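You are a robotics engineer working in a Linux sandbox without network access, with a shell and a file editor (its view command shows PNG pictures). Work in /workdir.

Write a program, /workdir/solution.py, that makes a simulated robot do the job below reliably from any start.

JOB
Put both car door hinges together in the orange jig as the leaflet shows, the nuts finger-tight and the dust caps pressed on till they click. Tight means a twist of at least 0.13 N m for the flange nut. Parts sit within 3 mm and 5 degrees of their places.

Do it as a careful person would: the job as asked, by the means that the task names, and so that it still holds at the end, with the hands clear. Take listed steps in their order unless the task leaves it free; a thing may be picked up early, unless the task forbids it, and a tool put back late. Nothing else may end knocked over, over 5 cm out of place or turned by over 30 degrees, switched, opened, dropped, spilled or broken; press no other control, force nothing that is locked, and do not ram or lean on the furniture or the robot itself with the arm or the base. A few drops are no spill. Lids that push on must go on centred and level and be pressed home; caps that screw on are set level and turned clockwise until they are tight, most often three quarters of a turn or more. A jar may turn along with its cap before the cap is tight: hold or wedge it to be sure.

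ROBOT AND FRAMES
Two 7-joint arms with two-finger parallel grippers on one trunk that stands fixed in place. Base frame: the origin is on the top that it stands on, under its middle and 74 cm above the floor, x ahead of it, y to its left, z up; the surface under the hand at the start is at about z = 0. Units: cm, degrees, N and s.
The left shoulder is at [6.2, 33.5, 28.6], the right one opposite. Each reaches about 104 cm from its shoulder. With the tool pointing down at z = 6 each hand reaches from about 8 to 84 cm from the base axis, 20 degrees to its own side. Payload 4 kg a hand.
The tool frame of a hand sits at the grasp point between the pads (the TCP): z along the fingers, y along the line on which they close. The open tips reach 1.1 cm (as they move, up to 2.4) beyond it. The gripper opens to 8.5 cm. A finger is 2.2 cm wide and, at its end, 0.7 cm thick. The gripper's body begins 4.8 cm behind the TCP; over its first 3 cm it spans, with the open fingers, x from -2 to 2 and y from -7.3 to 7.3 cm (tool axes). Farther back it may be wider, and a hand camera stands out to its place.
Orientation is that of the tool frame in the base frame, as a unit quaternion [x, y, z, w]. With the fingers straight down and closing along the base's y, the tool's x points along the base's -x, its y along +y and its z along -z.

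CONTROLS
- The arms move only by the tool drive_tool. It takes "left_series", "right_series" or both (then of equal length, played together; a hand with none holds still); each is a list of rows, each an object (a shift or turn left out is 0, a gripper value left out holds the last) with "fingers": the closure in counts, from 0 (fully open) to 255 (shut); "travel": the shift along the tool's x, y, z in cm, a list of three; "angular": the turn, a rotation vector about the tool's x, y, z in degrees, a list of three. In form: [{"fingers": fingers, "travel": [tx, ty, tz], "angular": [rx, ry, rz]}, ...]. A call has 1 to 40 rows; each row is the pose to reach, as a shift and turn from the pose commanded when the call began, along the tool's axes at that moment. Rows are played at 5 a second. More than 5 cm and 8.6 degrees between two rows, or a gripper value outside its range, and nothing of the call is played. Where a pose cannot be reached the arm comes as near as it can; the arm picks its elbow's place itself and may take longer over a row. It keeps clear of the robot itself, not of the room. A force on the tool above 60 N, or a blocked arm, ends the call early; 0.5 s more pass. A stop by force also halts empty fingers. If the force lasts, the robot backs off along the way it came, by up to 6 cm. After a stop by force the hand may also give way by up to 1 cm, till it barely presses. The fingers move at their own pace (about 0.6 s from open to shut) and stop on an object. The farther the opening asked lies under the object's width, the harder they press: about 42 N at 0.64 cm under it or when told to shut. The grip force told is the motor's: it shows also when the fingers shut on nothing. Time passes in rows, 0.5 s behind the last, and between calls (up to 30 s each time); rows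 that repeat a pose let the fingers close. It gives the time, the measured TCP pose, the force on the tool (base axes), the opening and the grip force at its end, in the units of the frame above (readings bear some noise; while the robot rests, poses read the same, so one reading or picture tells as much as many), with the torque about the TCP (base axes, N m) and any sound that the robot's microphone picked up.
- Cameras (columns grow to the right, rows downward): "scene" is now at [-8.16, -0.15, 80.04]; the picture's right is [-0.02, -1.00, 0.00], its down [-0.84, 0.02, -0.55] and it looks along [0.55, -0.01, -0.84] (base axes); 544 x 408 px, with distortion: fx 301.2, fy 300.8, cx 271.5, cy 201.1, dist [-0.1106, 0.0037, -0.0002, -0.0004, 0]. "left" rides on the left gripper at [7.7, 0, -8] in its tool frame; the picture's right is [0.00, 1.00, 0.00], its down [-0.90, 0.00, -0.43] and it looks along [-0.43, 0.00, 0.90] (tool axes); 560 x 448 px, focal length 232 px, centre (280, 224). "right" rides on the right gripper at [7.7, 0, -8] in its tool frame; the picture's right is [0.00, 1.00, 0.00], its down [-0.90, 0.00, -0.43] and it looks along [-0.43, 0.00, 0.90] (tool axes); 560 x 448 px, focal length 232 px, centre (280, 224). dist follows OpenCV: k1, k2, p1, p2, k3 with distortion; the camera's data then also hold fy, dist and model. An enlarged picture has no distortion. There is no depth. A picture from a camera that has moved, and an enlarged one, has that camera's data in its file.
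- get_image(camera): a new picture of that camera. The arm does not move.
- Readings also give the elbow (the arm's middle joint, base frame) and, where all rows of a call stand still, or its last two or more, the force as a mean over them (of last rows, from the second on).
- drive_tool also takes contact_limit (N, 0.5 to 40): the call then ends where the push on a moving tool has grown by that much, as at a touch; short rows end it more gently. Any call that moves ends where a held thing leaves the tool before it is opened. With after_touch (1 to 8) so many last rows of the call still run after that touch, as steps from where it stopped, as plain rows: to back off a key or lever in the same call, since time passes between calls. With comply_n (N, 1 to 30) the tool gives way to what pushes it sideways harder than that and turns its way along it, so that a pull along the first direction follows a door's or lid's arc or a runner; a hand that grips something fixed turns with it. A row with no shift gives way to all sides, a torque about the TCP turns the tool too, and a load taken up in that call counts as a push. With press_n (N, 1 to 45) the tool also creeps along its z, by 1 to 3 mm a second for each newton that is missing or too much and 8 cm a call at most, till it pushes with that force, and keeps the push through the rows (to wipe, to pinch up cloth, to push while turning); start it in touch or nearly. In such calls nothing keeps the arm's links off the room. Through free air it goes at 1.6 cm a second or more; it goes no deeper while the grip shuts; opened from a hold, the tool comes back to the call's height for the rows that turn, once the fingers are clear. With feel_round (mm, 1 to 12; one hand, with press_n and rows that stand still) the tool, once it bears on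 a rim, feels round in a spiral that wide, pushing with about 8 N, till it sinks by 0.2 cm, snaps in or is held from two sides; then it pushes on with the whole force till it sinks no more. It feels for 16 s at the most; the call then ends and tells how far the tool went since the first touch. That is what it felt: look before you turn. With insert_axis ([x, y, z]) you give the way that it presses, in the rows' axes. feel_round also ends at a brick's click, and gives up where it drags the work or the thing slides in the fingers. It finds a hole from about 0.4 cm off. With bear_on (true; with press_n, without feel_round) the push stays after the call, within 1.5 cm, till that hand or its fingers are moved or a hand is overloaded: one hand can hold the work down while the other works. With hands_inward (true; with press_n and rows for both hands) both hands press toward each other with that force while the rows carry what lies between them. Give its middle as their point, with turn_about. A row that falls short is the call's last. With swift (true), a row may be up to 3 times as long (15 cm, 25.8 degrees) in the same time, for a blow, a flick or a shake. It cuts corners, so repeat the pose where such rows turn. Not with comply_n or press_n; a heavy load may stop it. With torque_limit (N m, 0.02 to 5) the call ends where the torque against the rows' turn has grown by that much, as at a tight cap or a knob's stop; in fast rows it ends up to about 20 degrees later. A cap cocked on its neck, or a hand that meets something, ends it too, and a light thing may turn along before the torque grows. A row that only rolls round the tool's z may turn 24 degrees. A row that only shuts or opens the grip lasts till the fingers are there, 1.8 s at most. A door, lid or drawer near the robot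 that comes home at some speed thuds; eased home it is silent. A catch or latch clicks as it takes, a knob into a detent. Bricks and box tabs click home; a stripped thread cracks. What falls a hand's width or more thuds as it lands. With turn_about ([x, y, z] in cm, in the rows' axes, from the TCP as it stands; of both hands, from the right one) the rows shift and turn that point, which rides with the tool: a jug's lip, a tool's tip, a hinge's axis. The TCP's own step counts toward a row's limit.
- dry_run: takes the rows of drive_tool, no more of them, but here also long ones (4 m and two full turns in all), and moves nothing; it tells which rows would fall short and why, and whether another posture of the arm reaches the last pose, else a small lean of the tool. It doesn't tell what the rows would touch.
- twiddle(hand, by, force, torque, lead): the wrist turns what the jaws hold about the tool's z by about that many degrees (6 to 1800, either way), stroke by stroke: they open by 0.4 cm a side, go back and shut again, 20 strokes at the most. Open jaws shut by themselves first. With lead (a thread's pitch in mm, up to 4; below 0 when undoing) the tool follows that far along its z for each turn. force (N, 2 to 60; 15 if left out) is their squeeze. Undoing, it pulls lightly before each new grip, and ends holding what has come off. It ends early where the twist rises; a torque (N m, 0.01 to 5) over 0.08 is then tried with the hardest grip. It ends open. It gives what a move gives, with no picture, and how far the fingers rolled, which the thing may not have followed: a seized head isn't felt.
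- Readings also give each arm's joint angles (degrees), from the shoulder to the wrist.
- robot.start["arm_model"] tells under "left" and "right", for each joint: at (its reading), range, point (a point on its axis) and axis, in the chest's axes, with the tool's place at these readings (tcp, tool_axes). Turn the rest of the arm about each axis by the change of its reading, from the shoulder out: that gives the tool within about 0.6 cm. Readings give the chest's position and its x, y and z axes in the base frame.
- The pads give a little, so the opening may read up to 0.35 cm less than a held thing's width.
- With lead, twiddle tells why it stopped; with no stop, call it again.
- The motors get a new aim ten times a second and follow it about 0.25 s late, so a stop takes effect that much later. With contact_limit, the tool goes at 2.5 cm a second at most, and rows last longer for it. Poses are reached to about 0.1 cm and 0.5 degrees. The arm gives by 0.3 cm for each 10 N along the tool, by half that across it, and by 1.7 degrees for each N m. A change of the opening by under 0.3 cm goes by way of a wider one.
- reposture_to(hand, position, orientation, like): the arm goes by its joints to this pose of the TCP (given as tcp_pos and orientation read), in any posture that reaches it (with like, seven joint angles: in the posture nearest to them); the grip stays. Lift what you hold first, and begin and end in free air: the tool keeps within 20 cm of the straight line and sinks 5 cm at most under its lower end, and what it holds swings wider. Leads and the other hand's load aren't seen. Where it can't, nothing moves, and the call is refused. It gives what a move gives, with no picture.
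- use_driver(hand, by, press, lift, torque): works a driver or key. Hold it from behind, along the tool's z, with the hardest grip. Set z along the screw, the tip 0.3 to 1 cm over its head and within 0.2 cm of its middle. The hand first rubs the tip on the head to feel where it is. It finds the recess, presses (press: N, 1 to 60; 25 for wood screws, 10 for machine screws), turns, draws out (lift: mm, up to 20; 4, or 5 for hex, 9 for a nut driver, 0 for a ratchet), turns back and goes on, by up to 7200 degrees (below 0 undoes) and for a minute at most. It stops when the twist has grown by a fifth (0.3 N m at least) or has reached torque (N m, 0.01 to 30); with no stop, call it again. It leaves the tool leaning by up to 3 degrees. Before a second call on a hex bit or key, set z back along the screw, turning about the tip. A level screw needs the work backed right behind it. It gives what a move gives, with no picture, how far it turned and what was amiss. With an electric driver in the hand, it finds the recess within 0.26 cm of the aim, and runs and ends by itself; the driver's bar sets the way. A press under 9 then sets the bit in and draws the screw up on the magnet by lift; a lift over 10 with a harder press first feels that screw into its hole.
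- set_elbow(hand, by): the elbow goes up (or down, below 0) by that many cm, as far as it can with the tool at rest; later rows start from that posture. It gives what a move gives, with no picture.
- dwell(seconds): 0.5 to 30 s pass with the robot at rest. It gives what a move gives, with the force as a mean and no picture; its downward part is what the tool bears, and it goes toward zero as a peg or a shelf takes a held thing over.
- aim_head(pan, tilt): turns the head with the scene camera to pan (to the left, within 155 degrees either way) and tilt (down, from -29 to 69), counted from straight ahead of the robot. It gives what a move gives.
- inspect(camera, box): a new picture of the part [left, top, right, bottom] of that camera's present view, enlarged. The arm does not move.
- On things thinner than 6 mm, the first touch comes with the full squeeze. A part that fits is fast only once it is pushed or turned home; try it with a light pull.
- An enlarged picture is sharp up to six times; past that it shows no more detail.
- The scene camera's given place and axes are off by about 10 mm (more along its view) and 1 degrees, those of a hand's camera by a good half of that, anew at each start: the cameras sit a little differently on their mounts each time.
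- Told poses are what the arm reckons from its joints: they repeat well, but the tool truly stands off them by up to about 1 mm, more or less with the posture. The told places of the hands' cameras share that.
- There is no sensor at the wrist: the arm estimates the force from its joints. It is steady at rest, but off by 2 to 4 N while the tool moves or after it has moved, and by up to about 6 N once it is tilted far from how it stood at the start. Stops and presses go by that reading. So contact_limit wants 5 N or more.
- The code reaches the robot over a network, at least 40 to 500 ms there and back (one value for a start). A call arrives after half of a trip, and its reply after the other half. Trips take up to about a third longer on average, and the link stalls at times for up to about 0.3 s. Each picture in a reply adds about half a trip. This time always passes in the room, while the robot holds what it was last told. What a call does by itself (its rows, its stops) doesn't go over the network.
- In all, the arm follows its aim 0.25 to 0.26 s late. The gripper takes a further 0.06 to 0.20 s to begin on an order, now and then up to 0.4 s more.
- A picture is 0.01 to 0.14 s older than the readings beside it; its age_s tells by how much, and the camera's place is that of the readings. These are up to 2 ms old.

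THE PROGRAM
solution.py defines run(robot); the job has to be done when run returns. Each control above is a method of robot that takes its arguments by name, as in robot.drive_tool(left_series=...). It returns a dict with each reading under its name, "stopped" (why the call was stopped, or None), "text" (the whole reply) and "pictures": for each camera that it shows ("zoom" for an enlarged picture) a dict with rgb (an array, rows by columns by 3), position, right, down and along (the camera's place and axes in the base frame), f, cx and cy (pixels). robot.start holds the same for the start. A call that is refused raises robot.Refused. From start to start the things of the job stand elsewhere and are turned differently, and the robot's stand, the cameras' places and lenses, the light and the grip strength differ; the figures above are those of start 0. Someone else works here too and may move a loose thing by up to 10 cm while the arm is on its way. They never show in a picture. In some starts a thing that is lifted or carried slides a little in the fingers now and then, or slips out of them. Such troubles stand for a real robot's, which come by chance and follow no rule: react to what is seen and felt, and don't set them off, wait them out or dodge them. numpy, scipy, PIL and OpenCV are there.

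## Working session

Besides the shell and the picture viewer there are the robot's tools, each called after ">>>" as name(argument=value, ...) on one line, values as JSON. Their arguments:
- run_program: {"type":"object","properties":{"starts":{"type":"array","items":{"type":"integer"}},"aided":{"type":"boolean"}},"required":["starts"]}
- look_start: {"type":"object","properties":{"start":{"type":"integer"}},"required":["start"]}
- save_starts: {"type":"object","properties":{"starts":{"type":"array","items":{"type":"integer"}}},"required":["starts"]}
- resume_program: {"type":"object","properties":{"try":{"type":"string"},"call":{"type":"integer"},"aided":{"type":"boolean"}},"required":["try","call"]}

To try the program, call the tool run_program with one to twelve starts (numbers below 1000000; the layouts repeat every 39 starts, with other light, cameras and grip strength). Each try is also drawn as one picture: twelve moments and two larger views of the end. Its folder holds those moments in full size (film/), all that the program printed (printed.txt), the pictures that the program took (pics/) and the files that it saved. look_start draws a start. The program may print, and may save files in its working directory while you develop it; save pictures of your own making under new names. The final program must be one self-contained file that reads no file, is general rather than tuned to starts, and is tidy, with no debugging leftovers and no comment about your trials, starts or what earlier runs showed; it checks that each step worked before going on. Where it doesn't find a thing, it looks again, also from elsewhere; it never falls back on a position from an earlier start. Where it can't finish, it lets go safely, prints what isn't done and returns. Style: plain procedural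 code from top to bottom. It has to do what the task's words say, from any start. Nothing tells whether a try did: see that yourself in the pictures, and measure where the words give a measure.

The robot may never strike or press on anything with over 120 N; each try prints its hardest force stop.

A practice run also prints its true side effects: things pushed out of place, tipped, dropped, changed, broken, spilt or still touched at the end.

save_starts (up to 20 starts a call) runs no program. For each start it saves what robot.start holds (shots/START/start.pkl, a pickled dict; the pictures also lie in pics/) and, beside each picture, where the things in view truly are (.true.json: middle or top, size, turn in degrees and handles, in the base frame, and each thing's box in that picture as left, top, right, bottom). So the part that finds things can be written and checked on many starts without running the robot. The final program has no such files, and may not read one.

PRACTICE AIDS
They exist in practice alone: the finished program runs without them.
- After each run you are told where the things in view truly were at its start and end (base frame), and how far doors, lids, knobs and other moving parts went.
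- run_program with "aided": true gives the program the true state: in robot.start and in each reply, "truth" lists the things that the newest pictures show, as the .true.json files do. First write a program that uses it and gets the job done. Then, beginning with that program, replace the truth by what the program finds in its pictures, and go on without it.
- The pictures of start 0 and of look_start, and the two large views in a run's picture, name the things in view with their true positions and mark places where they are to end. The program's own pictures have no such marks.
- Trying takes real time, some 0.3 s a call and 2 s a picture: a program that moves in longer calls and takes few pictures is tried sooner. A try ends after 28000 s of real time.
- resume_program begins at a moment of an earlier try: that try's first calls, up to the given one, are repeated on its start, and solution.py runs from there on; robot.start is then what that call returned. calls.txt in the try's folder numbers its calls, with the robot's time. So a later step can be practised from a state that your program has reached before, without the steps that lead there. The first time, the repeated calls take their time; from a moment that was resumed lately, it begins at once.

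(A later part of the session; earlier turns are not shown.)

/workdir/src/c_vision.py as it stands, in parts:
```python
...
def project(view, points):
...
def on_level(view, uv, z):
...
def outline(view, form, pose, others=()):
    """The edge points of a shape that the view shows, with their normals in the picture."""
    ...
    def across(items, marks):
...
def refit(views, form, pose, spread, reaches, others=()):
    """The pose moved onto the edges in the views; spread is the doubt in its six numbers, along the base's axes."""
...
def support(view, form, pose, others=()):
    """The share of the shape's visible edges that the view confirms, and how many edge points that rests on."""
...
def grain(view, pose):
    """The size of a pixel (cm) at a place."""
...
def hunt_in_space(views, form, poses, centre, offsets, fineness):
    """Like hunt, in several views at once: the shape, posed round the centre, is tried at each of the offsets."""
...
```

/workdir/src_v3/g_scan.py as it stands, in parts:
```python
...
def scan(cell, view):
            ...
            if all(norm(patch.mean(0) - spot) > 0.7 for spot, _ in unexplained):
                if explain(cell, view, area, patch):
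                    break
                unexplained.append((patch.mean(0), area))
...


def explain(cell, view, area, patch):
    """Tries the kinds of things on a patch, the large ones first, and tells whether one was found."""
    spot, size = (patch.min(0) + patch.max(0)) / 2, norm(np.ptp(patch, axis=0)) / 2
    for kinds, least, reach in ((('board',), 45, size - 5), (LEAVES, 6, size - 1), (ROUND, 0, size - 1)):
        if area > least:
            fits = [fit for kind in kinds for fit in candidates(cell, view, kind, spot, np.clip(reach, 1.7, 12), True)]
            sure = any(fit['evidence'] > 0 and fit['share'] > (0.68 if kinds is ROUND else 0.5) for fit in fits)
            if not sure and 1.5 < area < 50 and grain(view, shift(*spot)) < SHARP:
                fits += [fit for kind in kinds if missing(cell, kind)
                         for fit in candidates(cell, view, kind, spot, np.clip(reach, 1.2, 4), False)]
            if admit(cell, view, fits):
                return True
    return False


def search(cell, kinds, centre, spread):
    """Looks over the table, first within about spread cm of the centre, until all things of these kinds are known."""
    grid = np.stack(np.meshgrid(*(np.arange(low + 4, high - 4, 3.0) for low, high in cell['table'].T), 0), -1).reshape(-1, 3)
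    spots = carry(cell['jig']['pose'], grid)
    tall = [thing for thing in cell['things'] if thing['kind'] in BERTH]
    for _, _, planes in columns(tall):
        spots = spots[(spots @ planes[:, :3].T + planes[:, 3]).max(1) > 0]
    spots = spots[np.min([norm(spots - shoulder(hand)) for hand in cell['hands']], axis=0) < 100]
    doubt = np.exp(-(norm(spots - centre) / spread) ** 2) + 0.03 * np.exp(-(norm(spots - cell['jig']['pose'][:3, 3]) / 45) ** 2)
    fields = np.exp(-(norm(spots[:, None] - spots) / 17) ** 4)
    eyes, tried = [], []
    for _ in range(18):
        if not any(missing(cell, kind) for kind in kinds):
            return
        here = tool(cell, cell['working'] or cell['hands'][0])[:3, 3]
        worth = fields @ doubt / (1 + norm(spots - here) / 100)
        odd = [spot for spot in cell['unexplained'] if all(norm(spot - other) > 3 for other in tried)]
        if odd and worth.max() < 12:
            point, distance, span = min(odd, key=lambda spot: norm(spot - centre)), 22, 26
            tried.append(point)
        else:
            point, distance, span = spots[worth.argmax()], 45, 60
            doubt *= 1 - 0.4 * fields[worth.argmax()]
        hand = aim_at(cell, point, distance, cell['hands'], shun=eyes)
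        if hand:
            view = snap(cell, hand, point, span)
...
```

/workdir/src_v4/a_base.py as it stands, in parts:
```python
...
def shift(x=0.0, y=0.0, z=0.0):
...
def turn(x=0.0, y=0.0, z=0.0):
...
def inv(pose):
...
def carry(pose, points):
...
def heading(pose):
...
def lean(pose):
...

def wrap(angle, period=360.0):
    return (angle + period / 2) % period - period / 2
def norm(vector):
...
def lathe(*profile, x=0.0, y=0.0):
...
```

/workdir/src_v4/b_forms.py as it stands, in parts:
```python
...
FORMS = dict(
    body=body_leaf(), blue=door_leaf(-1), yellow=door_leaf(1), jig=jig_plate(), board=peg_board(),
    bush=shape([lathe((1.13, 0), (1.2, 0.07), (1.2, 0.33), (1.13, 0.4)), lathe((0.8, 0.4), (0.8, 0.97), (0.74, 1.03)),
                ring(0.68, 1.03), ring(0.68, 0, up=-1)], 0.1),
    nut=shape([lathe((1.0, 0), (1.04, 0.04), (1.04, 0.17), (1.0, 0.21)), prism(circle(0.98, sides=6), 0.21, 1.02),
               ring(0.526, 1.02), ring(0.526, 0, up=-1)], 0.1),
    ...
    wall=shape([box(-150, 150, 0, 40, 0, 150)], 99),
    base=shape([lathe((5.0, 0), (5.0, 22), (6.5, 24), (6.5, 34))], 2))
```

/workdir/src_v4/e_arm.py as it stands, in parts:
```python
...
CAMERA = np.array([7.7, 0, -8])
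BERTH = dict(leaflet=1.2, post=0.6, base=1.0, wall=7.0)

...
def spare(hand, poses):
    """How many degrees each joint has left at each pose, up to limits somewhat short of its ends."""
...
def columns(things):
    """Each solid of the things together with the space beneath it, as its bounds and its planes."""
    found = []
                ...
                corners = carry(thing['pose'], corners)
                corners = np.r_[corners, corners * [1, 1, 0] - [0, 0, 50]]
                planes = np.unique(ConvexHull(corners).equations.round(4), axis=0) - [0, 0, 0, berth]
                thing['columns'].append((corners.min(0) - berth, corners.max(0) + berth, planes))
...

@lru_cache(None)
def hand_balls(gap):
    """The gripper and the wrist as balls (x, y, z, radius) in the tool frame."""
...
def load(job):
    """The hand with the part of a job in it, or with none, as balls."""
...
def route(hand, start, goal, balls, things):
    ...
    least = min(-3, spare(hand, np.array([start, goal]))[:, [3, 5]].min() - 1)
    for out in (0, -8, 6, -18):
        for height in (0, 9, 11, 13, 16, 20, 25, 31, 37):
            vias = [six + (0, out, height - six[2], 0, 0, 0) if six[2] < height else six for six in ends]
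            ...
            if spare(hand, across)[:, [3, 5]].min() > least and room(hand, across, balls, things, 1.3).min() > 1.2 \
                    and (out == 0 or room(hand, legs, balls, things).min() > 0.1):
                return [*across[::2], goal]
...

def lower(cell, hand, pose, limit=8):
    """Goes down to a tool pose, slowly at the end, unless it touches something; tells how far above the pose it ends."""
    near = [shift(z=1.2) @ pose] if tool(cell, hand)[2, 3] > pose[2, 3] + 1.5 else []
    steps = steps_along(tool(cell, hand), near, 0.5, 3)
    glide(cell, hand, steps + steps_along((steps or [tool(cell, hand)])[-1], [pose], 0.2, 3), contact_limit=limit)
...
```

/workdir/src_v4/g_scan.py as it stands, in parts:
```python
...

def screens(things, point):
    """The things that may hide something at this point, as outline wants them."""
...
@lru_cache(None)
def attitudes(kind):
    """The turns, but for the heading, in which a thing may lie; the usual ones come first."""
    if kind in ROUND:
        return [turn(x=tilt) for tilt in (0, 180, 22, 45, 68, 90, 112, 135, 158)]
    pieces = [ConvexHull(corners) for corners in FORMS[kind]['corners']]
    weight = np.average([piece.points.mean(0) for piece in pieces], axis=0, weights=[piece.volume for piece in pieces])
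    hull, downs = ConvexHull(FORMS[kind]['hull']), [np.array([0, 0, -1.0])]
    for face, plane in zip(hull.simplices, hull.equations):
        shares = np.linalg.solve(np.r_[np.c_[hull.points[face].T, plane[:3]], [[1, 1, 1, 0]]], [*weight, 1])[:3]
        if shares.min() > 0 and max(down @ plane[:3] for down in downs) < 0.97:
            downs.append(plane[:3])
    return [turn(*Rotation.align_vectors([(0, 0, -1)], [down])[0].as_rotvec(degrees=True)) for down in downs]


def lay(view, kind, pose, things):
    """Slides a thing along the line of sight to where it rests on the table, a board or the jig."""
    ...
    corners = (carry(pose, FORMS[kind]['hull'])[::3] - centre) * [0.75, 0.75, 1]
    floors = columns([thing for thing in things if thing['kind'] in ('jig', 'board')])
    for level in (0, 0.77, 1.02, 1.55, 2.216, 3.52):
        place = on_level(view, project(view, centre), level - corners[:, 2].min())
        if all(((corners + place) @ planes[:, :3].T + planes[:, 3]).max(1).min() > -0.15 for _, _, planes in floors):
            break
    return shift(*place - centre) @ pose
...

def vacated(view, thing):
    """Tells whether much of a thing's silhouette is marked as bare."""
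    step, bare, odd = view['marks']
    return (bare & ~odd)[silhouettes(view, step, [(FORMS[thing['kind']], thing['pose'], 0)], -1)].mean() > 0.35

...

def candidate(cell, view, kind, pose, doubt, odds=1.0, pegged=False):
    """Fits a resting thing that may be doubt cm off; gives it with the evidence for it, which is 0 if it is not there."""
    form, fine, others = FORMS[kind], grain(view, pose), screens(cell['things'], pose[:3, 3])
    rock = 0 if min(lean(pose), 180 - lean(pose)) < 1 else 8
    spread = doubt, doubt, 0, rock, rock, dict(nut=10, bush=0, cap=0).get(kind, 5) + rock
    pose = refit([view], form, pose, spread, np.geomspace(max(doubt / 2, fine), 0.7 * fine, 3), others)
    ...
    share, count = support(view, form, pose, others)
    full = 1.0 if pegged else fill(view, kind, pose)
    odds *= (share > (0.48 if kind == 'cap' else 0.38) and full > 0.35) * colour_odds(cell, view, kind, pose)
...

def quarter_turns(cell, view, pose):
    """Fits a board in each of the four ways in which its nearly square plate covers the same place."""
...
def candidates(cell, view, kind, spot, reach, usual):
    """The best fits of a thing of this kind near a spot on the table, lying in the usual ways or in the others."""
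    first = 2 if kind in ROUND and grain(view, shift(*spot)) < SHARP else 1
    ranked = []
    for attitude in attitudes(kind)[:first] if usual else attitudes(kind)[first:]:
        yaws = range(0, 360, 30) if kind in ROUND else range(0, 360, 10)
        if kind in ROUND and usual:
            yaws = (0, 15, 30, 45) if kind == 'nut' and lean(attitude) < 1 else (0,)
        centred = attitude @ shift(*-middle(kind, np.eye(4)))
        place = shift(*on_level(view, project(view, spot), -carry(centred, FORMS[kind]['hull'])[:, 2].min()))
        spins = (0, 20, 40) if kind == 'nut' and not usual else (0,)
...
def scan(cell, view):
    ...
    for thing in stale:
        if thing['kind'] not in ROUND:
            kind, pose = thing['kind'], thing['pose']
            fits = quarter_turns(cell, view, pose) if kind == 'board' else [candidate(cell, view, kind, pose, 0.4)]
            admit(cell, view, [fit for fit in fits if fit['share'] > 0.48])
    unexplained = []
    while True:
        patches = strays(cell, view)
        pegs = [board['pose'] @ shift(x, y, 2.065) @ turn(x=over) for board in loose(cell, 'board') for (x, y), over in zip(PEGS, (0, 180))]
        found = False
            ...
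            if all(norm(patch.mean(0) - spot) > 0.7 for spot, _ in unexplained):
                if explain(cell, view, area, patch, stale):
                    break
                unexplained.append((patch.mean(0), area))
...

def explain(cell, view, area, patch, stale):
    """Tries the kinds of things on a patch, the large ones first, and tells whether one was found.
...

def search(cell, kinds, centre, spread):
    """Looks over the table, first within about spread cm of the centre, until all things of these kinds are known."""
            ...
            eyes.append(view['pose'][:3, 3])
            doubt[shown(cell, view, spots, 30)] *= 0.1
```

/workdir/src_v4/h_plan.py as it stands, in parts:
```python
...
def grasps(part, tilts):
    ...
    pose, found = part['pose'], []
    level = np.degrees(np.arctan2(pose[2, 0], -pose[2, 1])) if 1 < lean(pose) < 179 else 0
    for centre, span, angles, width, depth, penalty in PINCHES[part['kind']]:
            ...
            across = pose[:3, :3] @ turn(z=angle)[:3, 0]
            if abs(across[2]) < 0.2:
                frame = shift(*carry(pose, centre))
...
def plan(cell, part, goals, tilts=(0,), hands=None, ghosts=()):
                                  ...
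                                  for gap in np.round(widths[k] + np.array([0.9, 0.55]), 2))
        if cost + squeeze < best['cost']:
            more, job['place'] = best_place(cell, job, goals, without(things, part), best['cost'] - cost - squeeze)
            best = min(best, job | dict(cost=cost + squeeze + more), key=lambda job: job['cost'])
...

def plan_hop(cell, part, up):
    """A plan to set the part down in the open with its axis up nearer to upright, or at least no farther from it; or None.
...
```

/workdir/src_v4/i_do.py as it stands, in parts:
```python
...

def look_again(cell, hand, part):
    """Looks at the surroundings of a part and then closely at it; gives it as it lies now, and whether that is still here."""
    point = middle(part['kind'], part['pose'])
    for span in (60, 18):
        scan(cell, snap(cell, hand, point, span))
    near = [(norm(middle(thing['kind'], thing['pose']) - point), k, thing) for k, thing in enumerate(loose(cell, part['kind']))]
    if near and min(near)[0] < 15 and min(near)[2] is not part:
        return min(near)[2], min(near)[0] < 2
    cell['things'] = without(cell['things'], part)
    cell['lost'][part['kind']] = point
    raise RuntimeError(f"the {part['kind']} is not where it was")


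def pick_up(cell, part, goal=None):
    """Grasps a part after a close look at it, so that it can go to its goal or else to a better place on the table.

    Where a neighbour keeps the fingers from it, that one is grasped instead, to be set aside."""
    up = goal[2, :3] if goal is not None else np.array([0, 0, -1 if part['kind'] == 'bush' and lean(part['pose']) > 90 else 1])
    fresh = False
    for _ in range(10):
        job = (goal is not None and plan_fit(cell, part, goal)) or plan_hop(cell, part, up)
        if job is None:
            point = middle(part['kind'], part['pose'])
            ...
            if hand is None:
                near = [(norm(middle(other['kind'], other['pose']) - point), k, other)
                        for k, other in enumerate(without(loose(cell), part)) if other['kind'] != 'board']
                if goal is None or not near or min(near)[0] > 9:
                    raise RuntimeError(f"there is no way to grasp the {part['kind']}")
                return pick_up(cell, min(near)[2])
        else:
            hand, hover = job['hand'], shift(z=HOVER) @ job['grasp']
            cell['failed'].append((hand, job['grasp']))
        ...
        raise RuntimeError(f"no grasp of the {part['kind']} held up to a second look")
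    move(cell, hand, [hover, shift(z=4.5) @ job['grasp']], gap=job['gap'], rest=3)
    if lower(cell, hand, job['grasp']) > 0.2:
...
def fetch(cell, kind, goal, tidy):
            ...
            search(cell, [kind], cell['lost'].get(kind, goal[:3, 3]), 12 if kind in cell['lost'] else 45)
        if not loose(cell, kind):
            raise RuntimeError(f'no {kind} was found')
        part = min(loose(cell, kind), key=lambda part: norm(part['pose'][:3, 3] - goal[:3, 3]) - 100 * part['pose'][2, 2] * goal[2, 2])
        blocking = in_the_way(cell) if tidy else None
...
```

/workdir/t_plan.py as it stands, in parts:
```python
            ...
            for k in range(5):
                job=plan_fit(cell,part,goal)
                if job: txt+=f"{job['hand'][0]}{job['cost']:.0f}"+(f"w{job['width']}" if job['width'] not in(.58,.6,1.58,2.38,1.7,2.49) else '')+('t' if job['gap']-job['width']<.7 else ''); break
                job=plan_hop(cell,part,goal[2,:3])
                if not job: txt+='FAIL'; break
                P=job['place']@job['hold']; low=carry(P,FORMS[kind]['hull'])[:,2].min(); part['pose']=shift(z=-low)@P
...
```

```bash
cd /workdir && export OMP_NUM_THREADS=1 OPENBLAS_NUM_THREADS=1 && python3 - <<'EOF'
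def sub(p,a,b):
    s=open(p).read(); assert s.count(a)==1,(p,a,s.count(a)); open(p,'w').write(s.replace(a,b))
G='src/g_scan.py'
# floors
sub(G,'''    floors = columns([thing for thing in things if thing['kind'] in ('jig', 'board')])
    for level in (0, 0.77, 1.02, 1.55, 2.216, 3.52):
        place = on_level(view, project(view, centre), level - corners[:, 2].min())
        if all(((corners + place) @ planes[:, :3].T + planes[:, 3]).max(1).min() > -0.15 for _, _, planes in floors):
''','''    blocks = [planes for _, _, planes in columns([thing for thing in things if thing['kind'] in ('jig', 'board')]) if len(planes) < 20]
    for level in (0, 0.77, 1.02, 2.216, 3.52):
        place = on_level(view, project(view, centre), level - corners[:, 2].min())
        if all(((corners + place) @ planes[:, :3].T + planes[:, 3]).max(1).min() > -0.15 for planes in blocks):
''')
sub(G,'''def screens(things, point):''','''def aslant(pose):
    return 1 < lean(pose) < 179


def near(things, point, reach):
    """Those of the things whose middles are within reach of the point, the nearest first."""
    ranked = sorted((norm(middle(thing['kind'], thing['pose']) - point), k) for k, thing in enumerate(things))
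    return [things[k] for distance, k in ranked if distance < reach]


def screens(things, point):''')
s=open(G).read()
i=s.index("@lru_cache(None)\ndef attitudes"); j=s.index('def lay(')
s=s[:i]+s[j:]
open(G,'w').write(s)
sub(G,'''def candidate(cell, view, kind, pose, doubt, odds=1.0, pegged=False):
    """Fits a resting thing that may be doubt cm off; gives it with the evidence for it, which is 0 if it is not there."""
    form, fine, others = FORMS[kind], grain(view, pose), screens(cell['things'], pose[:3, 3])
    rock = 0 if min(lean(pose), 180 - lean(pose)) < 1 else 8
''','''def candidate(cell, view, kind, pose, doubt, odds=1.0, expected=False):
    """Fits a resting thing that may be doubt cm off; gives it with the evidence for it, which is 0 if it is not there."""
    form, fine, others = FORMS[kind], grain(view, pose), screens(cell['things'], pose[:3, 3])
    rock = 8 * aslant(pose)
''')
sub(G,"full = 1.0 if pegged else fill(view, kind, pose)","full = 1.0 if expected else fill(view, kind, pose)")
sub(G,'''def quarter_turns(''','''def followed(cell, view, thing):
    """A part that has been studied, as this view finds it; without evidence if it no longer fits."""
    form, others = FORMS[thing['kind']], screens(cell['things'], thing['pose'][:3, 3])
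    pose = refit([view], form, thing['pose'], (0.06, 0.06, 0, 0, 0, 0), (0.1, 0.05, 0.03), others)
    return thing | dict(pose=pose, evidence=support(view, form, pose, others)[0] - 0.72 * thing['share'])


def quarter_turns(''')
sub(G,'''    """The best fits of a thing of this kind near a spot on the table, lying in the usual ways or in the others."""
    first = 2 if kind in ROUND and grain(view, shift(*spot)) < SHARP else 1
    ranked = []
    for attitude in attitudes(kind)[:first] if usual else attitudes(kind)[first:]:
        yaws = range(0, 360, 30) if kind in ROUND else range(0, 360, 10)
        if kind in ROUND and usual:
            yaws = (0, 15, 30, 45) if kind == 'nut' and lean(attitude) < 1 else (0,)
        centred = attitude @ shift(*-middle(kind, np.eye(4)))
''','''    """The best fits of a thing of this kind near a spot on the table, standing level or else (a round part) aslant."""
    level = (0, 180) if kind in ROUND and grain(view, shift(*spot)) < SHARP else (0,)
    ranked = []
    for tilt in level if usual else (22, 45, 68, 90, 112, 135, 158):
        yaws = range(0, 360, 30) if kind in ROUND else range(0, 360, 10)
        if kind in ROUND and usual:
            yaws = (0, 15, 30, 45) if kind == 'nut' and tilt == 0 else (0,)
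        centred = turn(x=tilt) @ shift(*-middle(kind, np.eye(4)))
''')
sub(G,'''        if thing['kind'] not in ROUND:
            kind, pose = thing['kind'], thing['pose']
            fits = quarter_turns(cell, view, pose) if kind == 'board' else [candidate(cell, view, kind, pose, 0.4)]
            admit(cell, view, [fit for fit in fits if fit['share'] > 0.48])
''','''        kind, pose = thing['kind'], thing['pose']
        if 'studied' in thing:
            admit(cell, view, [followed(cell, view, thing)])
        elif kind not in ROUND:
            fits = quarter_turns(cell, view, pose) if kind == 'board' else [candidate(cell, view, kind, pose, 0.4, 1, not vacated(view, thing, 0.7))]
            admit(cell, view, [fit for fit in fits if fit['share'] > 0.48])
''')
sub(G,'''def vacated(view, thing):
    """Tells whether much of a thing's silhouette is marked as bare."""''','''def vacated(view, thing, share=0.35):
    """Tells whether more than this share of a thing's silhouette is marked as bare."""''')
sub(G,"-1)].mean() > 0.35","-1)].mean() > share")
sub(G,"explain(cell, view, area, patch, stale):\n                    break","explain(cell, view, area, patch):\n                    break")
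s=open(G).read()
i=s.index("def explain("); j=s.index('def search(')
s=s[:i]+'''def explain(cell, view, area, patch):
    """Tries the kinds of things on a patch, the large ones first, and tells whether one was found."""
    spot, size = (patch.min(0) + patch.max(0)) / 2, norm(np.ptp(patch, axis=0)) / 2
    for kinds, least, reach in ((('board',), 45, size - 5), (LEAVES, 6, size - 1), (ROUND, 0, size - 1)):
        if area > least:
            fits = [fit for kind in kinds for fit in candidates(cell, view, kind, spot, np.clip(reach, 1.7, 12), True)]
            sure = any(fit['evidence'] > 0 and fit['share'] > 0.68 for fit in fits)
            if kinds is ROUND and not sure and 1.5 < area < 50 and grain(view, shift(*spot)) < SHARP:
                fits += [fit for kind in kinds if missing(cell, kind)
                         for fit in candidates(cell, view, kind, spot, np.clip(reach, 1.2, 4), False)]
            for fit in fits:
                fit['evidence'] *= 0.75 if aslant(fit['pose']) else 1 if lean(fit['pose']) < 90 else 0.9
            if admit(cell, view, [fit for fit in fits if fit['share'] > 0.5 or missing(cell, fit['kind'])]):
                return True
    return False


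def lattice(reach, height, step):
    return np.stack(np.meshgrid(*(np.arange(-most, most + 0.01, step) for most in (reach, reach, height))), -1).reshape(-1, 3)


def tumbled(cell, views, kind, spot):
    """The best fit to several views of a part that may lie anyhow, on the table or on other things, near a spot."""
    form, others, centre = FORMS[kind], screens(cell['things'], spot), np.array([*spot[:2], 3.3])
    for view in views:
        strays(cell, view)
        view['known'] = [(carry(pose, points), normals) for other, pose, _ in others for points, normals in [outline(view, other, pose)]]
    coarse = 0.12 if kind in ROUND else 0.3
    spins = dict(bush=[0], cap=[0], nut=[0, 20, 40]).get(kind, range(0, 360, 15))
    poses = [shift(*centre) @ turn(z=137.5 * k) @ turn(y=np.degrees(np.arccos(1 - (k + 0.5) / 60))) @ turn(z=spin) @ shift(*-middle(kind, np.eye(4)))
             for k in range(120) for spin in spins]
    ranked = hunt_in_space(views, form, poses, centre, lattice(4.5, 3, coarse), coarse)
    for count, angle, fine in ((50, 8, coarse / 1.5), (16, 5, coarse / 2.1), (8, 2.5, coarse / 3)):
        starts = [(middle(kind, pose), pose) for _, pose in ranked[:count]]
        ranked = sorted((hunt_in_space(views, form, [shift(*at) @ turn(*rock) @ shift(*-at) @ pose for rock in lattice(angle, angle, angle)],
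                                       at, lattice(4 * fine, 4 * fine, fine), fine)[0] for at, pose in starts), key=lambda pair: -pair[0])
    fits = []
    for _, pose in ranked[:6]:
        pose = refit(views, form, pose, (0.3, 0.3, 0.3, 5, 5, 5), (coarse / 2, coarse / 4, 0.045, 0.03), others)
        if not 6 < lean(pose) < 174:
            level = shift(*middle(kind, pose)) @ turn(z=heading(pose)) @ turn(x=180 * (lean(pose) > 90)) @ shift(*-middle(kind, np.eye(4)))
            pose = refit(views, form, level, (0.1, 0.1, 0.1, 0, 0, 2), (0.045, 0.03), others)
        share, full, odds = np.mean([(support(view, form, pose, others)[0], fill(view, kind, pose), colour_odds(cell, view, kind, pose))
                                     for view in views], axis=0)
        if not any(clash(dict(kind=kind, pose=pose), thing) for thing in cell['things']):
            fits.append(dict(kind=kind, pose=pose, share=share, evidence=share + 0.2 * full + 0.2 * odds - 0.72, studied=True))
    return max(fits, key=lambda fit: fit['evidence'], default=dict(evidence=0))


def study(cell, kind, spot):
    """Looks closely at a spot from three sides; gives the part of this kind that is found there, or None."""
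    cell['things'] = without(cell['things'], *(thing for thing in near(loose(cell), spot, 6) if thing.get('share', 1) < 0.5 and 'studied' not in thing))
    point, views = np.array([*spot[:2], 2]), []
    for _ in range(3):
        hand = aim_at(cell, point, 22, cell['hands'], shun=[view['pose'][:3, 3] for view in views])
        if hand:
            views.append(snap(cell, hand, point, 24))
    fit = tumbled(cell, views, kind, spot) if len(views) > 1 else dict(evidence=0)
    if fit['evidence'] <= 0:
        return None
    cell['things'].append(fit)
    cell['unexplained'] = [other for other in cell['unexplained'] if norm(other - middle(kind, fit['pose'])) > 6]
    return fit


'''+s[j:]
open(G,'w').write(s)
sub(G,'''            doubt[shown(cell, view, spots, 30)] *= 0.1
''','''            doubt[shown(cell, view, spots, 30)] *= 0.1
            if distance < 30 and len(kinds) == 1 and missing(cell, *kinds) and any(norm(spot - point) < 5 for spot in cell['unexplained']):
                study(cell, *kinds, point)
''')
H='src/h_plan.py'
sub(H,'''def plan_hop(''','''def attitudes(kind):
    """The turns, but for the heading, in which a leaf rests on the table."""
    pieces = [ConvexHull(corners) for corners in FORMS[kind]['corners']]
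    weight = np.average([piece.points.mean(0) for piece in pieces], axis=0, weights=[piece.volume for piece in pieces])
    hull, downs = ConvexHull(FORMS[kind]['hull']), [np.array([0, 0, -1.0])]
    for face, plane in zip(hull.simplices, hull.equations):
        shares = np.linalg.solve(np.r_[np.c_[hull.points[face].T, plane[:3]], [[1, 1, 1, 0]]], [*weight, 1])[:3]
        if shares.min() > 0 and max(down @ plane[:3] for down in downs) < 0.97:
            downs.append(plane[:3])
    return [turn(*Rotation.align_vectors([(0, 0, -1)], [down])[0].as_rotvec(degrees=True)) for down in downs]


def plan_hop(''')
sub(H,"if 1 < lean(pose) < 179 else 0","if aslant(pose) else 0")
sub(H,"if abs(across[2]) < 0.2:","if abs(across[2]) < (0.75 if 'studied' in part else 0.2):")
sub(H,'''        if cost + squeeze < best['cost']:
''','''        if cost + squeeze < best['cost'] and \\
                room(hand, np.array([above(poses[k], height) for height in (1.2, 2.4, 4.5)]), hand_balls(job['gap']), things, 0.1).min() > 0.03:
''')
E='src/e_arm.py'
sub(E,"base=1.0","base=0.5")
sub(E,'''    """Each solid of the things together with the space beneath it, as its bounds and its planes."""''','''    """Each solid of the things, as its bounds and its planes; the space beneath it counts in, but not under a tumbled leaf."""''')
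sub(E,'''                corners = np.r_[corners, corners * [1, 1, 0] - [0, 0, 50]]
''','''                if thing['kind'] not in LEAVES or not aslant(thing['pose']):
                    corners = np.r_[corners, corners * [1, 1, 0] - [0, 0, 50]]
''')
sub(E,"room(hand, legs, balls, things).min() > 0.1)","room(hand, legs, balls, things).min() > 0.02)")
sub(E,'''def lower(cell, hand, pose, limit=8):''','''def above(pose, height):
    """A tool pose drawn back by so much, as nearly upward as it can be without moving along the closing line."""
    up = (0, 0, 1) - pose[2, 1] * pose[:3, 1]
    return shift(*height * up / norm(up)) @ pose


def lower(cell, hand, pose, limit=8):''')
sub(E,"near = [shift(z=1.2) @ pose] if tool(cell, hand)[2, 3] > pose[2, 3] + 1.5 else []\n    steps = steps_along(tool(cell, hand), near, 0.5, 3)","close = [above(pose, 1.2)] if tool(cell, hand)[2, 3] > pose[2, 3] + 1.5 else []\n    steps = steps_along(tool(cell, hand), close, 0.5, 3)")
sub('src/b_forms.py',"lathe((5.0, 0), (5.0, 22), (6.5, 24), (6.5, 34))","lathe((4.9, 0), (5.6, 24), (5.6, 34))")
I='src/i_do.py'
s=open(I).read()
i=s.index("def look_again("); j=s.index('def pick_up(')
s=s[:i]+'''def look_again(cell, hand, part):
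    """Looks at the surroundings of a part and then closely at it; gives it as it lies now, and whether the hand is still over it.

    A part is studied from several sides if it lies aslant, fits poorly or has been missed by the fingers before."""
    kind, point = part['kind'], middle(part['kind'], part['pose'])
    for span in (60, 18):
        scan(cell, snap(cell, hand, point, span))
    for found in near(loose(cell, kind), point, 15)[:1]:
        moved = norm(middle(kind, found['pose']) - point)
        missed = any(norm(grasp[:3, 3] - point) < 4 for _, grasp in cell['failed'])
        doubtful = 'studied' not in found and (aslant(found['pose']) or aslant(part['pose']) or found.get('share', 0) < 0.46 or missed)
        if found is not part and (moved > 5 or not doubtful):
            return found, moved < 2
        cell['things'], point = without(cell['things'], found), middle(kind, found['pose'])
    cell['lost'][kind] = point
    found = study(cell, kind, point)
    if found is None:
        raise RuntimeError(f'the {kind} is not where it was')
    return found, False


'''+s[j:]
open(I,'w').write(s)
sub(I,'''                near = [(norm(middle(other['kind'], other['pose']) - point), k, other)
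                        for k, other in enumerate(without(loose(cell), part)) if other['kind'] != 'board']
                if goal is None or not near or min(near)[0] > 9:
                    raise RuntimeError(f"there is no way to grasp the {part['kind']}")
                return pick_up(cell, min(near)[2])
''','''                neighbours = near(without(loose(cell), part, *loose(cell, 'board')), point, 9)
                if goal is None or not neighbours:
                    raise RuntimeError(f"there is no way to grasp the {part['kind']}")
                return pick_up(cell, neighbours[0])
''')
sub(I,"hand, hover = job['hand'], shift(z=HOVER) @ job['grasp']","hand, hover = job['hand'], above(job['grasp'], HOVER)")
sub(I,"move(cell, hand, [hover, shift(z=4.5) @ job['grasp']], gap","move(cell, hand, [hover, above(job['grasp'], 4.5)], gap")
sub(I,'''        if not loose(cell, kind):
            raise RuntimeError(f'no {kind} was found')
''','''        if not loose(cell, kind) and not any(study(cell, kind, carry(cell['jig']['pose'], (x, 3, 0))) for x in (-7, 7, 0)):
            raise RuntimeError(f'no {kind} was found')
''')
sub('src/g_scan.py',"def aslant(pose):\n    return 1 < lean(pose) < 179\n\n\n","")
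sub('src/a_base.py',"def wrap(","def aslant(pose):\n    return 1 < lean(pose) < 179\n\n\ndef wrap(")
EOF
grep -n "near\b" src/[a-i]_*.py | grep -v '"""' | cut -c1-150; cat t_scan.py | head -40; python3 - <<'EOF'
import sys; sys.path.insert(0,'/workdir')
from t_view import *
for k in ('jig','board'):
    print(k,[len(p) for _,_,p in columns([dict(kind=k,pose=shift(1,2)@turn(z=33))])])
EOF
```

```text
src/e_arm.py:80:            near = np.flatnonzero((lows[2] < high[2]) & (lows[0] < high[0]) & (highs[0] > low[0]) & (lows[1] < high[1]) & (highs[1] > 
src/e_arm.py:81:            least[near] = np.minimum(least[near], (points[near] @ planes[:, :3].T + planes[:, 3]).max(1) - radii[near])
src/g_scan.py:24:def near(things, point, reach):
src/g_scan.py:313:    cell['things'] = without(cell['things'], *(thing for thing in near(loose(cell), spot, 6) if thing.get('share', 1) < 0.5 and 'stu
src/i_do.py:12:    for found in near(loose(cell, kind), point, 15)[:1]:
src/i_do.py:38:                neighbours = near(without(loose(cell), part, *loose(cell, 'board')), point, 9)
import pickle,glob,numpy as np,sys,cv2,time
from dev import *
g=load('a_base','b_forms','c_vision','d_find','e_arm','g_scan'); globals().update(g)
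KIND={'body leaf':'body','blue dotted door leaf':'blue','yellow dotted door leaf':'yellow','flanged bush':'bush','flange nut':'nut','dust cap':'cap','peg board':'board'}
def rebuild(cell,v):
    w=v['view']; cell['told']=v['told']
    P=w['pose']
    view=view_of(dict(rgb=w['rgb'],position=P[:3,3],right=P[:3,0],down=P[:3,1],along=P[:3,2],f=w['f'],cx=w['centre'][0]+.5,cy=w['centre'][1]+.5))
    return view|dict(hand=w['hand'],covers=robot_covers(cell))
def newcell(d):
    th=[dict(t) for t in d['things']]
    return dict(lost={},unexplained=[],things=th,jig=[t for t in th if t['kind']=='jig'][0],tone=d['tone'],table=d.get('table',np.array([[-65,-33],[65,52.]])))
def draw(cell,view,fails=()):
    im=cv2.resize(gam(view['rgb']),None,fx=1,fy=1)
    for t in cell['things']:
        if t['kind'] in STOCK:
            pts,_=outline(view,FORMS[t['kind']],t['pose'])
            if len(pts)==0: continue
            uv=project(view,carry(t['pose'],pts))
            for u,v in uv[::2]: im[int(round(v)),int(round(u))]=(0,255,0)
            cv2.putText(im,f"{t['kind']} {t.get('share',0):.2f} {lean(t['pose']):.0f}",(int(uv[:,0].min()),int(uv[:,1].min())-3),0,0.4,(255,255,0))
    for s in fails:
        u,v=project(view,s); cv2.circle(im,(int(u),int(v)),9,(255,0,0),1)
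    return im
def compare(cell,truth):
    out=[]; used=set()
    for t in truth:
        if t['name'] not in KIND: continue
        k=KIND[t['name']]; c=[x for x in loose(cell,k) if norm(middle(k,x['pose'])[:2]-t['centre'][:2])<1.2]
        if not c: out.append(f"MISS {k}{t['centre']}"); continue
        x=c[0]; used.add(id(x)); e=middle(k,x['pose'])-t['centre']
        dy=wrap(heading(x['pose'])-t['yaw']-(30 if k=='nut' else 0),60 if k=='nut' else 360) if k not in('cap','bush') else 0
        tl=180-t['tilt'] if k=='bush' else t['tilt']
        bad=norm(e[:2])>0.25 or abs(e[2])>0.2 or abs(dy)>4 or abs(lean(x['pose'])-tl)>8
        out.append(f"{'BAD ' if bad else ''}{k} {x['share']:.2f}"+(f" e{e.round(2)} y{dy:.0f} t{lean(x['pose']):.0f}/{tl}" if bad else f" {norm(e[:2])*10:.1f}"))
    out+=[f"FALSE {x['kind']}{x['pose'][:3,3].round(1)} {x['share']:.2f}" for x in loose(cell) if id(x) not in used]
    return '; '.join(out)
if __name__=='__main__':
  for s in sys.argv[2:]:
    d=pickle.load(open(glob.glob(f'runs/01[34]_start{s}/col.pkl')[-1],'rb')); cell=newcell(d); ims=[]; T=[]
jig [6, 6, 6, 6, 6, 6, 6, 6, 6, 6, 6, 50, 50, 6, 6, 6, 6, 6, 6, 6, 6, 6, 6, 50, 50]
board [6, 26, 26, 26, 26]
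```

```bash
cd /workdir && export OMP_NUM_THREADS=1 OPENBLAS_NUM_THREADS=1 && python3 - <<'EOF'
p='src/e_arm.py'; s=open(p).read()
s=s.replace("            near = np.flatnonzero((lows","            close = np.flatnonzero((lows").replace("least[near] = np.minimum(least[near], (points[near] @ planes[:, :3].T + planes[:, 3]).max(1) - radii[near])","least[close] = np.minimum(least[close], (points[close] @ planes[:, :3].T + planes[:, 3]).max(1) - radii[close])")
open(p,'w').write(s)
p='t_plan.py'; s=open(p).read()
s=s.replace("                job=plan_fit(cell,part,goal)\n","                job=plan_fit(cell,part,goal); txt+=rt(cell,job,part)\n").replace("                job=plan_hop(cell,part,goal[2,:3])\n","                job=plan_hop(cell,part,goal[2,:3]); txt+=rt(cell,job,part)\n")
s=s.replace("if __name__=='__main__':","""def rt(cell,job,part):
    if not job: return ''
    hand=job['hand']
    a=route(hand, shift(z=4) @ job['grasp'], shift(z=5) @ job['place'], load(job), without(cell['things'], part))
    b=route(hand, parked(hand), above(job['grasp'],HOVER), load(None), cell['things'])
    return ('' if a else 'NOONWARD')+('' if b else 'NOROUTE')
if __name__=='__main__':""")
open(p,'w').write(s)
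EOF
(python3 t_scan.py c 26 39 40 43 45 49 60 67 75 > /tmp/a.txt 2>&1; python3 t_plan.py $(seq 0 14) > /tmp/c.txt 2>&1) & python3 t_plan.py $(seq 15 38) > /tmp/b.txt 2>&1; wait; grep -o "^[0-9]* \|BAD[^;]*\|MISS[^;]*\|FALSE[^;]*" /tmp/a.txt | tr '\n' ' '; echo; cat /tmp/c.txt /tmp/b.txt | sed 's/[a-z]*:[lr][0-9]t\? //g' | cut -c1-250
```

```text
26  BAD nut 0.63 e[0.06 0.15 0.01] y7 t0/0 BAD cap 0.76 e[-0.19  0.28 -0.47] y0 t0/33 BAD bush 0.73 e[0.02 0.29 0.07] y0 t180/180 26  BAD bush 0.70 e[-0.18  0.19  0.07] y0 t180/180 BAD nut 0.63 e[-0.23  0.16  0.01] y-0 t0/0 39  BAD nut 0.69 e[-0.08 -0.07  0.01] y-5 t0/0 39  40  BAD nut 0.56 e[-0.03 -0.11  0.01] y6 t0/0 40  43  MISS nut[6.9, -22.9, 0.5] 43  45  BAD nut 0.60 e[-0.09 -0.11  0.01] y-7 t0/0 45  49  BAD nut 0.59 e[ 0.05 -0.07  0.01] y-5 t0/0 49  60  BAD nut 0.63 e[-0.07 -0.1  -0.02] y-6 t0/0 BAD cap 0.54 e[-0.09  0.05  0.03] y0 t0/180 60  67  BAD nut 0.47 e[-0.29 -0.18 -0.49] y19 t0/47 BAD nut 0.55 e[-0.16 -0.4   0.01] y-5 t0/0 67  BAD nut 0.48 e[-0.12  0.02  0.03] y9 t46/47 75  BAD bush 0.70 e[0.2  0.15 0.07] y0 t180/180 BAD nut 0.57 e[-0.14  0.08  0.01] y-4 t0/180 75  BAD bush 0.71 e[0.1  0.25 0.07] y0 t0/0 BAD nut 0.83 e[0.04 0.25 0.01] y-3 t180/180 
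0 body:[r11 w6.32 30/30 d-0.0]r4 bush:[r8 w1.58 20/20 d-0.0]r3 bush:[r8 w2.38 20/20 d0.0]r3 nut:[r4 w1.7 10/10 d-0.0]r2 5s
1 bush:[r7 w1.58 10/10 d-0.0]l3 bush:[l7 w2.38 10/10 d-0.0]l4 nut:r6w1.96 cap:[l10 w2.49 20/20 d-0.0]l2 9s
2 nut:[r6 w1.7 10/10 d-0.0]r2 2s
3 bush:- blue:l7w5.32 bush:- cap:[l6 w2.49 20/20 d-0.0]r2 1s
4 nut:NOROUTE[l11 w1.7 30/30 d-0.0]l2 cap:[r6 w2.49 10/10 d-0.0]l2 cap:[r6 w2.49 10/10 d-0.0]l2 4s
5 body:l18w1.18t bush:[r7 w1.58 10/10 d-0.0]l3 bush:[l7 w2.38 10/10 d0.0]r4 nut:l12t 4s
6 body:l7w6.32 bush:- blue:- yellow:[l9 w5.32 10/10 d-0.0]l4 bush:[l6 w2.38 10/10 d0.0]l3 nut:[l4 w1.7 10/10 d-0.0]r2 4s
7 bush:[l7 w2.38 10/10 d0.0]l4 nut:[l8 w1.7 20/20 d-0.0]l3 2s
8 bush:[l7 w1.58 10/10 d-0.0]l3 cap:[r6 w2.49 20/20 d-0.0]r2 3s
9 body:[l13 w1.18 30/30 d-0.0]l4 bush:[l6 w1.58 10/10 d-0.0]l2 bush:[l5 w2.38 10/10 d0.0]l4 nut:[l4 w1.7 10/10 d-0.0]l2 cap:[l6 w2.49 20/20 d-0.0]l2 3s
10 body:[l6 w0.58 20/20 d-0.0]l5 body:[l13 w6.32 40/40 d-0.0]l6 bush:- blue:[l4 w0.6 10/10 d-0.0]l4 nut:[l8 w1.7 30/30 d-0.0]l2 2s
11 bush:NOROUTE[l8 w1.58 10/10 d-0.0]l3 bush:NOONWARDNOROUTE[l7 w2.38 10/10 d0.0]r4 nut:[r6 w1.7 10/10 d-0.0]r3 6s
12 body:r11w1.18 1s
13 bush:- blue:r11w5.32 bush:NOONWARDNOROUTE[r8 w2.38 10/10 d0.0]r4 2s
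14 nut:[l7 w1.7 10/10 d-0.0]l2 2s
15 blue:[r6 w0.6 10/10 d-0.0]l3 cap:[r5 w2.49 10/10 d-0.0]l2 cap:[r6 w2.49 10/10 d-0.0]l2 5s
16 bush:[l8 w1.58 10/10 d-0.0]l3 bush:[r8 w2.38 20/20 d0.0]r4 6s
17 nut:[r7 w1.7 10/10 d-0.0]r2 cap:FAIL 5s
18 bush:NOROUTEl3 bush:[l6 w2.38 10/10 d0.0]l4 2s
19 nut:[l6 w1.7 10/10 d-0.0]l2 2s
20 bush:[l7 w1.58 10/10 d-0.0]r2 bush:[l8 w2.38 20/20 d0.0]r4 6s
21 bush:NOONWARDNOROUTE[r9 w1.58 10/10 d-0.0]r3 bush:NOONWARDr4 nut:[r6 w1.7 10/10 d-0.0]r3 cap:[l14 w2.49 50/40 d0.0][r15 w2.49 40/50 d-0.0]r3 12s
22 nut:[r7 w1.7 20/20 d-0.0]l2 2s
23 nut:[l7 w1.7 10/10 d-0.0]r2 cap:[l7 w2.49 10/10 d-0.0]r2 4s
24 body:[l7 w0.58 10/10 d-0.0]l5 bush:[l8 w2.38 10/10 d-0.0]r4 nut:[r7 w1.7 10/10 d-0.0]r2 5s
25 1s
26 bush:NOROUTE[l9 w1.58 10/10 d-0.0]l3 bush:- nut:[r6 w1.7 0/0 d0.0]l2 cap:FAIL 9s
27 body:[r14 w6.32 30/30 d-0.0]r5 nut:[l7 w1.7 10/10 d-0.0]r3 cap:[r14 w2.49 50/40 d-0.0][l17 w2.49 40/50 d-0.0]l3 14s
28 body:[r11 w6.32 20/20 d-0.0]l5 nut:[r12 w1.96 30/17 d-0.0]r3 3s
29 bush:[l9 w1.58 10/10 d-0.0]l3 yellow:[r6 w0.6 10/10 d-0.0]l3 bush:[l7 w2.38 10/10 d0.0]l4 nut:NOONWARDNOROUTE[r10 w1.96 10/10 d-0.0]l2 cap:[r8 w2.49 20/20 d-0.0]l2 12s
30 body:l10w1.18 bush:[l7 w2.38 10/10 d0.0]l3 3s
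31 1s
32 bush:[l8 w1.58 10/10 d-0.0]r3 bush:[r8 w2.38 10/10 d-0.0]r4 nut:- cap:[r6 w2.49 10/10 d-0.0]r3 6s
33 bush:[r7 w1.58 10/10 d-0.0]r3 bush:[r6 w2.38 10/10 d0.0]r4 nut:[r6 w1.7 20/20 d-0.0]r3 cap:[r13 w2.49 50/40 d0.0][r15 w2.49 40/50 d-0.0]l2 8s
34 bush:[r8 w1.58 20/20 d-0.0]r3 bush:[r9 w1.58 20/20 d-0.0]r3 bush:[r6 w2.38 20/20 d-0.0]r3 bush:[r9 w2.38 30/30 d0.0]r3 nut:[r9 w1.7 30/30 d-0.0]r2 7s
35 bush:[l6 w2.38 10/10 d0.0]l4 3s
36 bush:[r8 w1.58 10/10 d-0.0]r4 blue:r10 bush:[r6 w2.38 10/10 d0.0]r4 nut:[l21 w2.06 50/40 d0.3][r15 w1.96 20/41 d0.0][l11 w1.96 21/9 d-0.0]r3 18s
37 bush:[r7 w1.58 10/10 d-0.0]r3 bush:NOROUTEr4 cap:[l14 w2.49 40/50 d0.0][r20 w2.49 20/70 d-0.0]r3 11s
38 bush:[l7 w1.58 10/10 d-0.0]r3 blue:[l10 w5.32 20/20 d-0.0]r3 bush:NOONWARDNOROUTE[l7 w2.38 10/10 d0.0]r4 cap:[l6 w2.49 10/10 d-0.0]l3 6s
```

```bash
cd /workdir && export OMP_NUM_THREADS=1 OPENBLAS_NUM_THREADS=1 && cat dev.py | head -20 && python3 - <<'EOF'
def sub(p,a,b):
    s=open(p).read(); assert s.count(a)==1,(p,a,s.count(a)); open(p,'w').write(s.replace(a,b))
E='/workdir/src/e_arm.py'
sub(E,'''    for out in (0, -8, 6, -18):
''','''    tall, low = ([thing for thing in things if (thing['kind'] in BERTH) == high] for high in (True, False))
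    margin = 0.8 * room(hand, np.array([start, goal]), balls, tall, 1.5).min()
    for out in (0, -8, 6, -18):
''')
sub(E,'''            if spare(hand, across)[:, [3, 5]].min() > least and room(hand, across, balls, things, 1.3).min() > 1.2 \\
                    and (out == 0 or room(hand, legs, balls, things).min() > 0.02):''','''            if spare(hand, across)[:, [3, 5]].min() > least and room(hand, across, balls, low, 1.3).min() > 1.2 \\
                    and room(hand, across, balls, tall, 1.3).min() > max(margin, 0) and (out == 0 or room(hand, legs, balls, things).min() > 0.02):''')
EOF
python3 t_plan.py 4 11 13 18 17 > /tmp/c.txt 2>&1 & python3 t_plan.py 21 26 29 37 38 > /tmp/b.txt 2>&1; wait; cat /tmp/c.txt /tmp/b.txt | sed 's/[a-z]*:[lr][0-9]t\? //g' | cut -c1-250; grep "^43" -A1 /tmp/a.txt | cut -c1-400
```

```text
import pickle,sys,time
from shm import grid,gam
def load(*names):
    g={}
    src=''.join(open(f'/workdir/src/{n}.py').read() for n in names)
    exec(compile(src,'lib','exec'),g); return g
4 nut:[l11 w1.7 30/30 d-0.0]l2 cap:[r6 w2.49 10/10 d-0.0]l2 cap:[r6 w2.49 10/10 d-0.0]l2 6s
11 bush:[l8 w1.58 10/10 d-0.0]l3 bush:[l7 w2.38 10/10 d0.0]r4 nut:[r6 w1.7 10/10 d-0.0]r3 6s
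13 bush:- blue:r11w5.32 bush:[r8 w2.38 10/10 d0.0]r4 2s
18 bush:[l6 w2.38 10/10 d0.0]l4 2s
17 nut:[r7 w1.7 10/10 d-0.0]r2 cap:FAIL 5s
21 bush:NOONWARDNOROUTE[r9 w1.58 10/10 d-0.0]r3 nut:[r6 w1.7 10/10 d-0.0]r3 cap:[l14 w2.49 50/40 d0.0][r15 w2.49 40/50 d-0.0]r3 11s
26 bush:NOROUTE[l9 w1.58 10/10 d-0.0]l3 bush:- nut:[r6 w1.7 0/0 d0.0]l2 cap:FAIL 7s
29 bush:[l9 w1.58 10/10 d-0.0]l3 yellow:[r6 w0.6 10/10 d-0.0]l3 bush:[l7 w2.38 10/10 d0.0]l4 nut:[r10 w1.96 10/10 d-0.0]l2 cap:[r8 w2.49 20/20 d-0.0]l2 9s
37 bush:[r7 w1.58 10/10 d-0.0]r3 cap:[l14 w2.49 40/50 d0.0][r20 w2.49 20/70 d-0.0]r3 9s
38 bush:[l7 w1.58 10/10 d-0.0]r3 blue:[l10 w5.32 20/20 d-0.0]r3 bush:[l7 w2.38 10/10 d0.0]r4 cap:[l6 w2.49 10/10 d-0.0]l3 5s
43 SURVEY body 0.70 0.7; blue 0.72 0.7; bush 0.70 0.7; bush 0.78 0.4; body 0.70 0.5; yellow 0.65 0.2; bush 0.65 0.9; bush 0.68 0.4; nut 0.73 0.6; cap 0.78 1.1; MISS nut[6.9, -22.9, 0.5]; cap 0.87 1.1; board 0.67 0.9; board 0.84 0.3
43 body 0.69 0.7; blue 0.57 0.5; bush 0.79 0.5; bush 0.86 1.1; body 0.65 1.1; yellow 0.54 1.1; bush 0.70 0.6; bush 0.64 1.3; nut 0.73 0.3; cap 0.89 0.4; nut 0.64 1.0; cap 0.85 1.5; board 0.76 0.6; board 0.75 1.1 [1.3, 2.3, 1.9, 0.9, 2.3, 0.6, 1.2, 1.1, 0.7, 1.2, 0.7, 0.5, 0.9, 0.5, 1.0]
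45 SURVEY body 0.64 2.0; blue 0.67 0.9; bush 0.68 1.3; bush 0.73 1.3; body 0.72 0.9; yellow 0.62 0.6; bush 0.72 1.5; bush 0.81 1.9; nut 0.67 1.4; cap 0.88 1.2; BAD nut 0.60 e[-0.09 -0.11  0.01] y-7 t0/0; cap 0.87 1.6; board 0.76 0.7; board 0.83 1.7
```

```bash
cd /workdir && export OMP_NUM_THREADS=1 OPENBLAS_NUM_THREADS=1 && cat > t_r.py <<'EOF'
from t_plan import *
for s in (21,26):
    cell=world(s); goal=seat(cell,-1,STEPS[1][2])
    for part in loose(cell,'bush'):
        if lean(part['pose'])>90: continue
        for k in range(4):
            job=plan_fit(cell,part,goal) or plan_hop(cell,part,goal[2,:3]); hand=job['hand']
            r=rt(cell,job,part)
            P=np.array([shift(z=z)@job['grasp'] for z in (0,4,8,12,20,30)])
            tall=[t for t in cell['things'] if t['kind'] in BERTH]
            print(s,part['pose'][:3,3].round(1),hand,r,round(job['cost'],1),room(hand,P,load(None),tall,3).round(2),spare(hand,P)[:,[3,5]].min(1).round())
            if not r: break
            cell['failed'].append((hand,job['grasp']))
for s in (17,26):
    cell=world(s)
    for p in loose(cell,'cap'): print(s,carry(inv(cell['jig']['pose']),middle('cap',p['pose'])).round(1),round(lean(p['pose'])))
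EOF
python3 t_r.py; grep -h "plan cap" runs/023_start173/log.txt runs/0*start143/log.txt | cut -c1-130 | head -12
```

```text
21 [17.5 39.6  1.6] right NOONWARDNOROUTE 8.8 [-0.25 -0.25 -0.25 -0.25 -0.25  1.77] [ 13.  10.   5.  -5. -18. -18.]
21 [17.5 39.6  1.6] left  12.6 [3. 3. 3. 3. 3. 3.] [ 5.  6.  8. 11. 19.  8.]
21 [ 30.4 -28.3   1.6] left  3.0 [3. 3. 3. 3. 3. 3.] [ 34.  32.  29.  25.  11. -18.]
26 [27.1 20.8  1.6] right  2.8 [3. 3. 3. 3. 3. 3.] [40. 45. 49. 43. 31. 13.]
26 [ 19.9 -42.    1.6] left NOROUTE 9.3 [0.91 0.91 1.94 1.94 1.94 2.55] [ 15.  13.   8.   1. -18. -18.]
26 [ 19.9 -42.    1.6] right  12.7 [3. 3. 3. 3. 3. 3.] [ 2.  4.  7. 10. 19. 13.]
17 [-8.2 13.4  0.8] 0
17 [ 5.8 -0.2  1.8] 0
26 [-27.8  15.6   1.6] 0
26 [11.3 -0.1  1.4] 33
 118  92.4   plan cap [17.19, -20.35, 0.0] h0 l0 left cost 7.4 w2.49 g3.39 tilt 10/10 False
 132 105.9   plan cap [17.81, -20.47, 0.54] h-90 l27 left cost 6.2 w2.49 g3.39 tilt 10/17 False
1184 937.5   plan cap [33.61, 18.36, 0.77] h-0 l0 right cost 1.2 w2.49 g3.39 tilt 0/0 True
1188 942.0   plan cap [33.48, 18.43, 0.77] h0 l0 right cost 0.7 w2.49 g3.39 tilt 0/0 True
1228 979.8   plan cap [46.39, 18.0, 0.0] h-60 l0 left cost 2.6 w2.49 g3.39 tilt 0/0 True
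1238 994.6   plan cap [46.46, 18.0, -0.0] h0 l0 left cost 0.7 w2.49 g3.39 tilt 0/0 True
```

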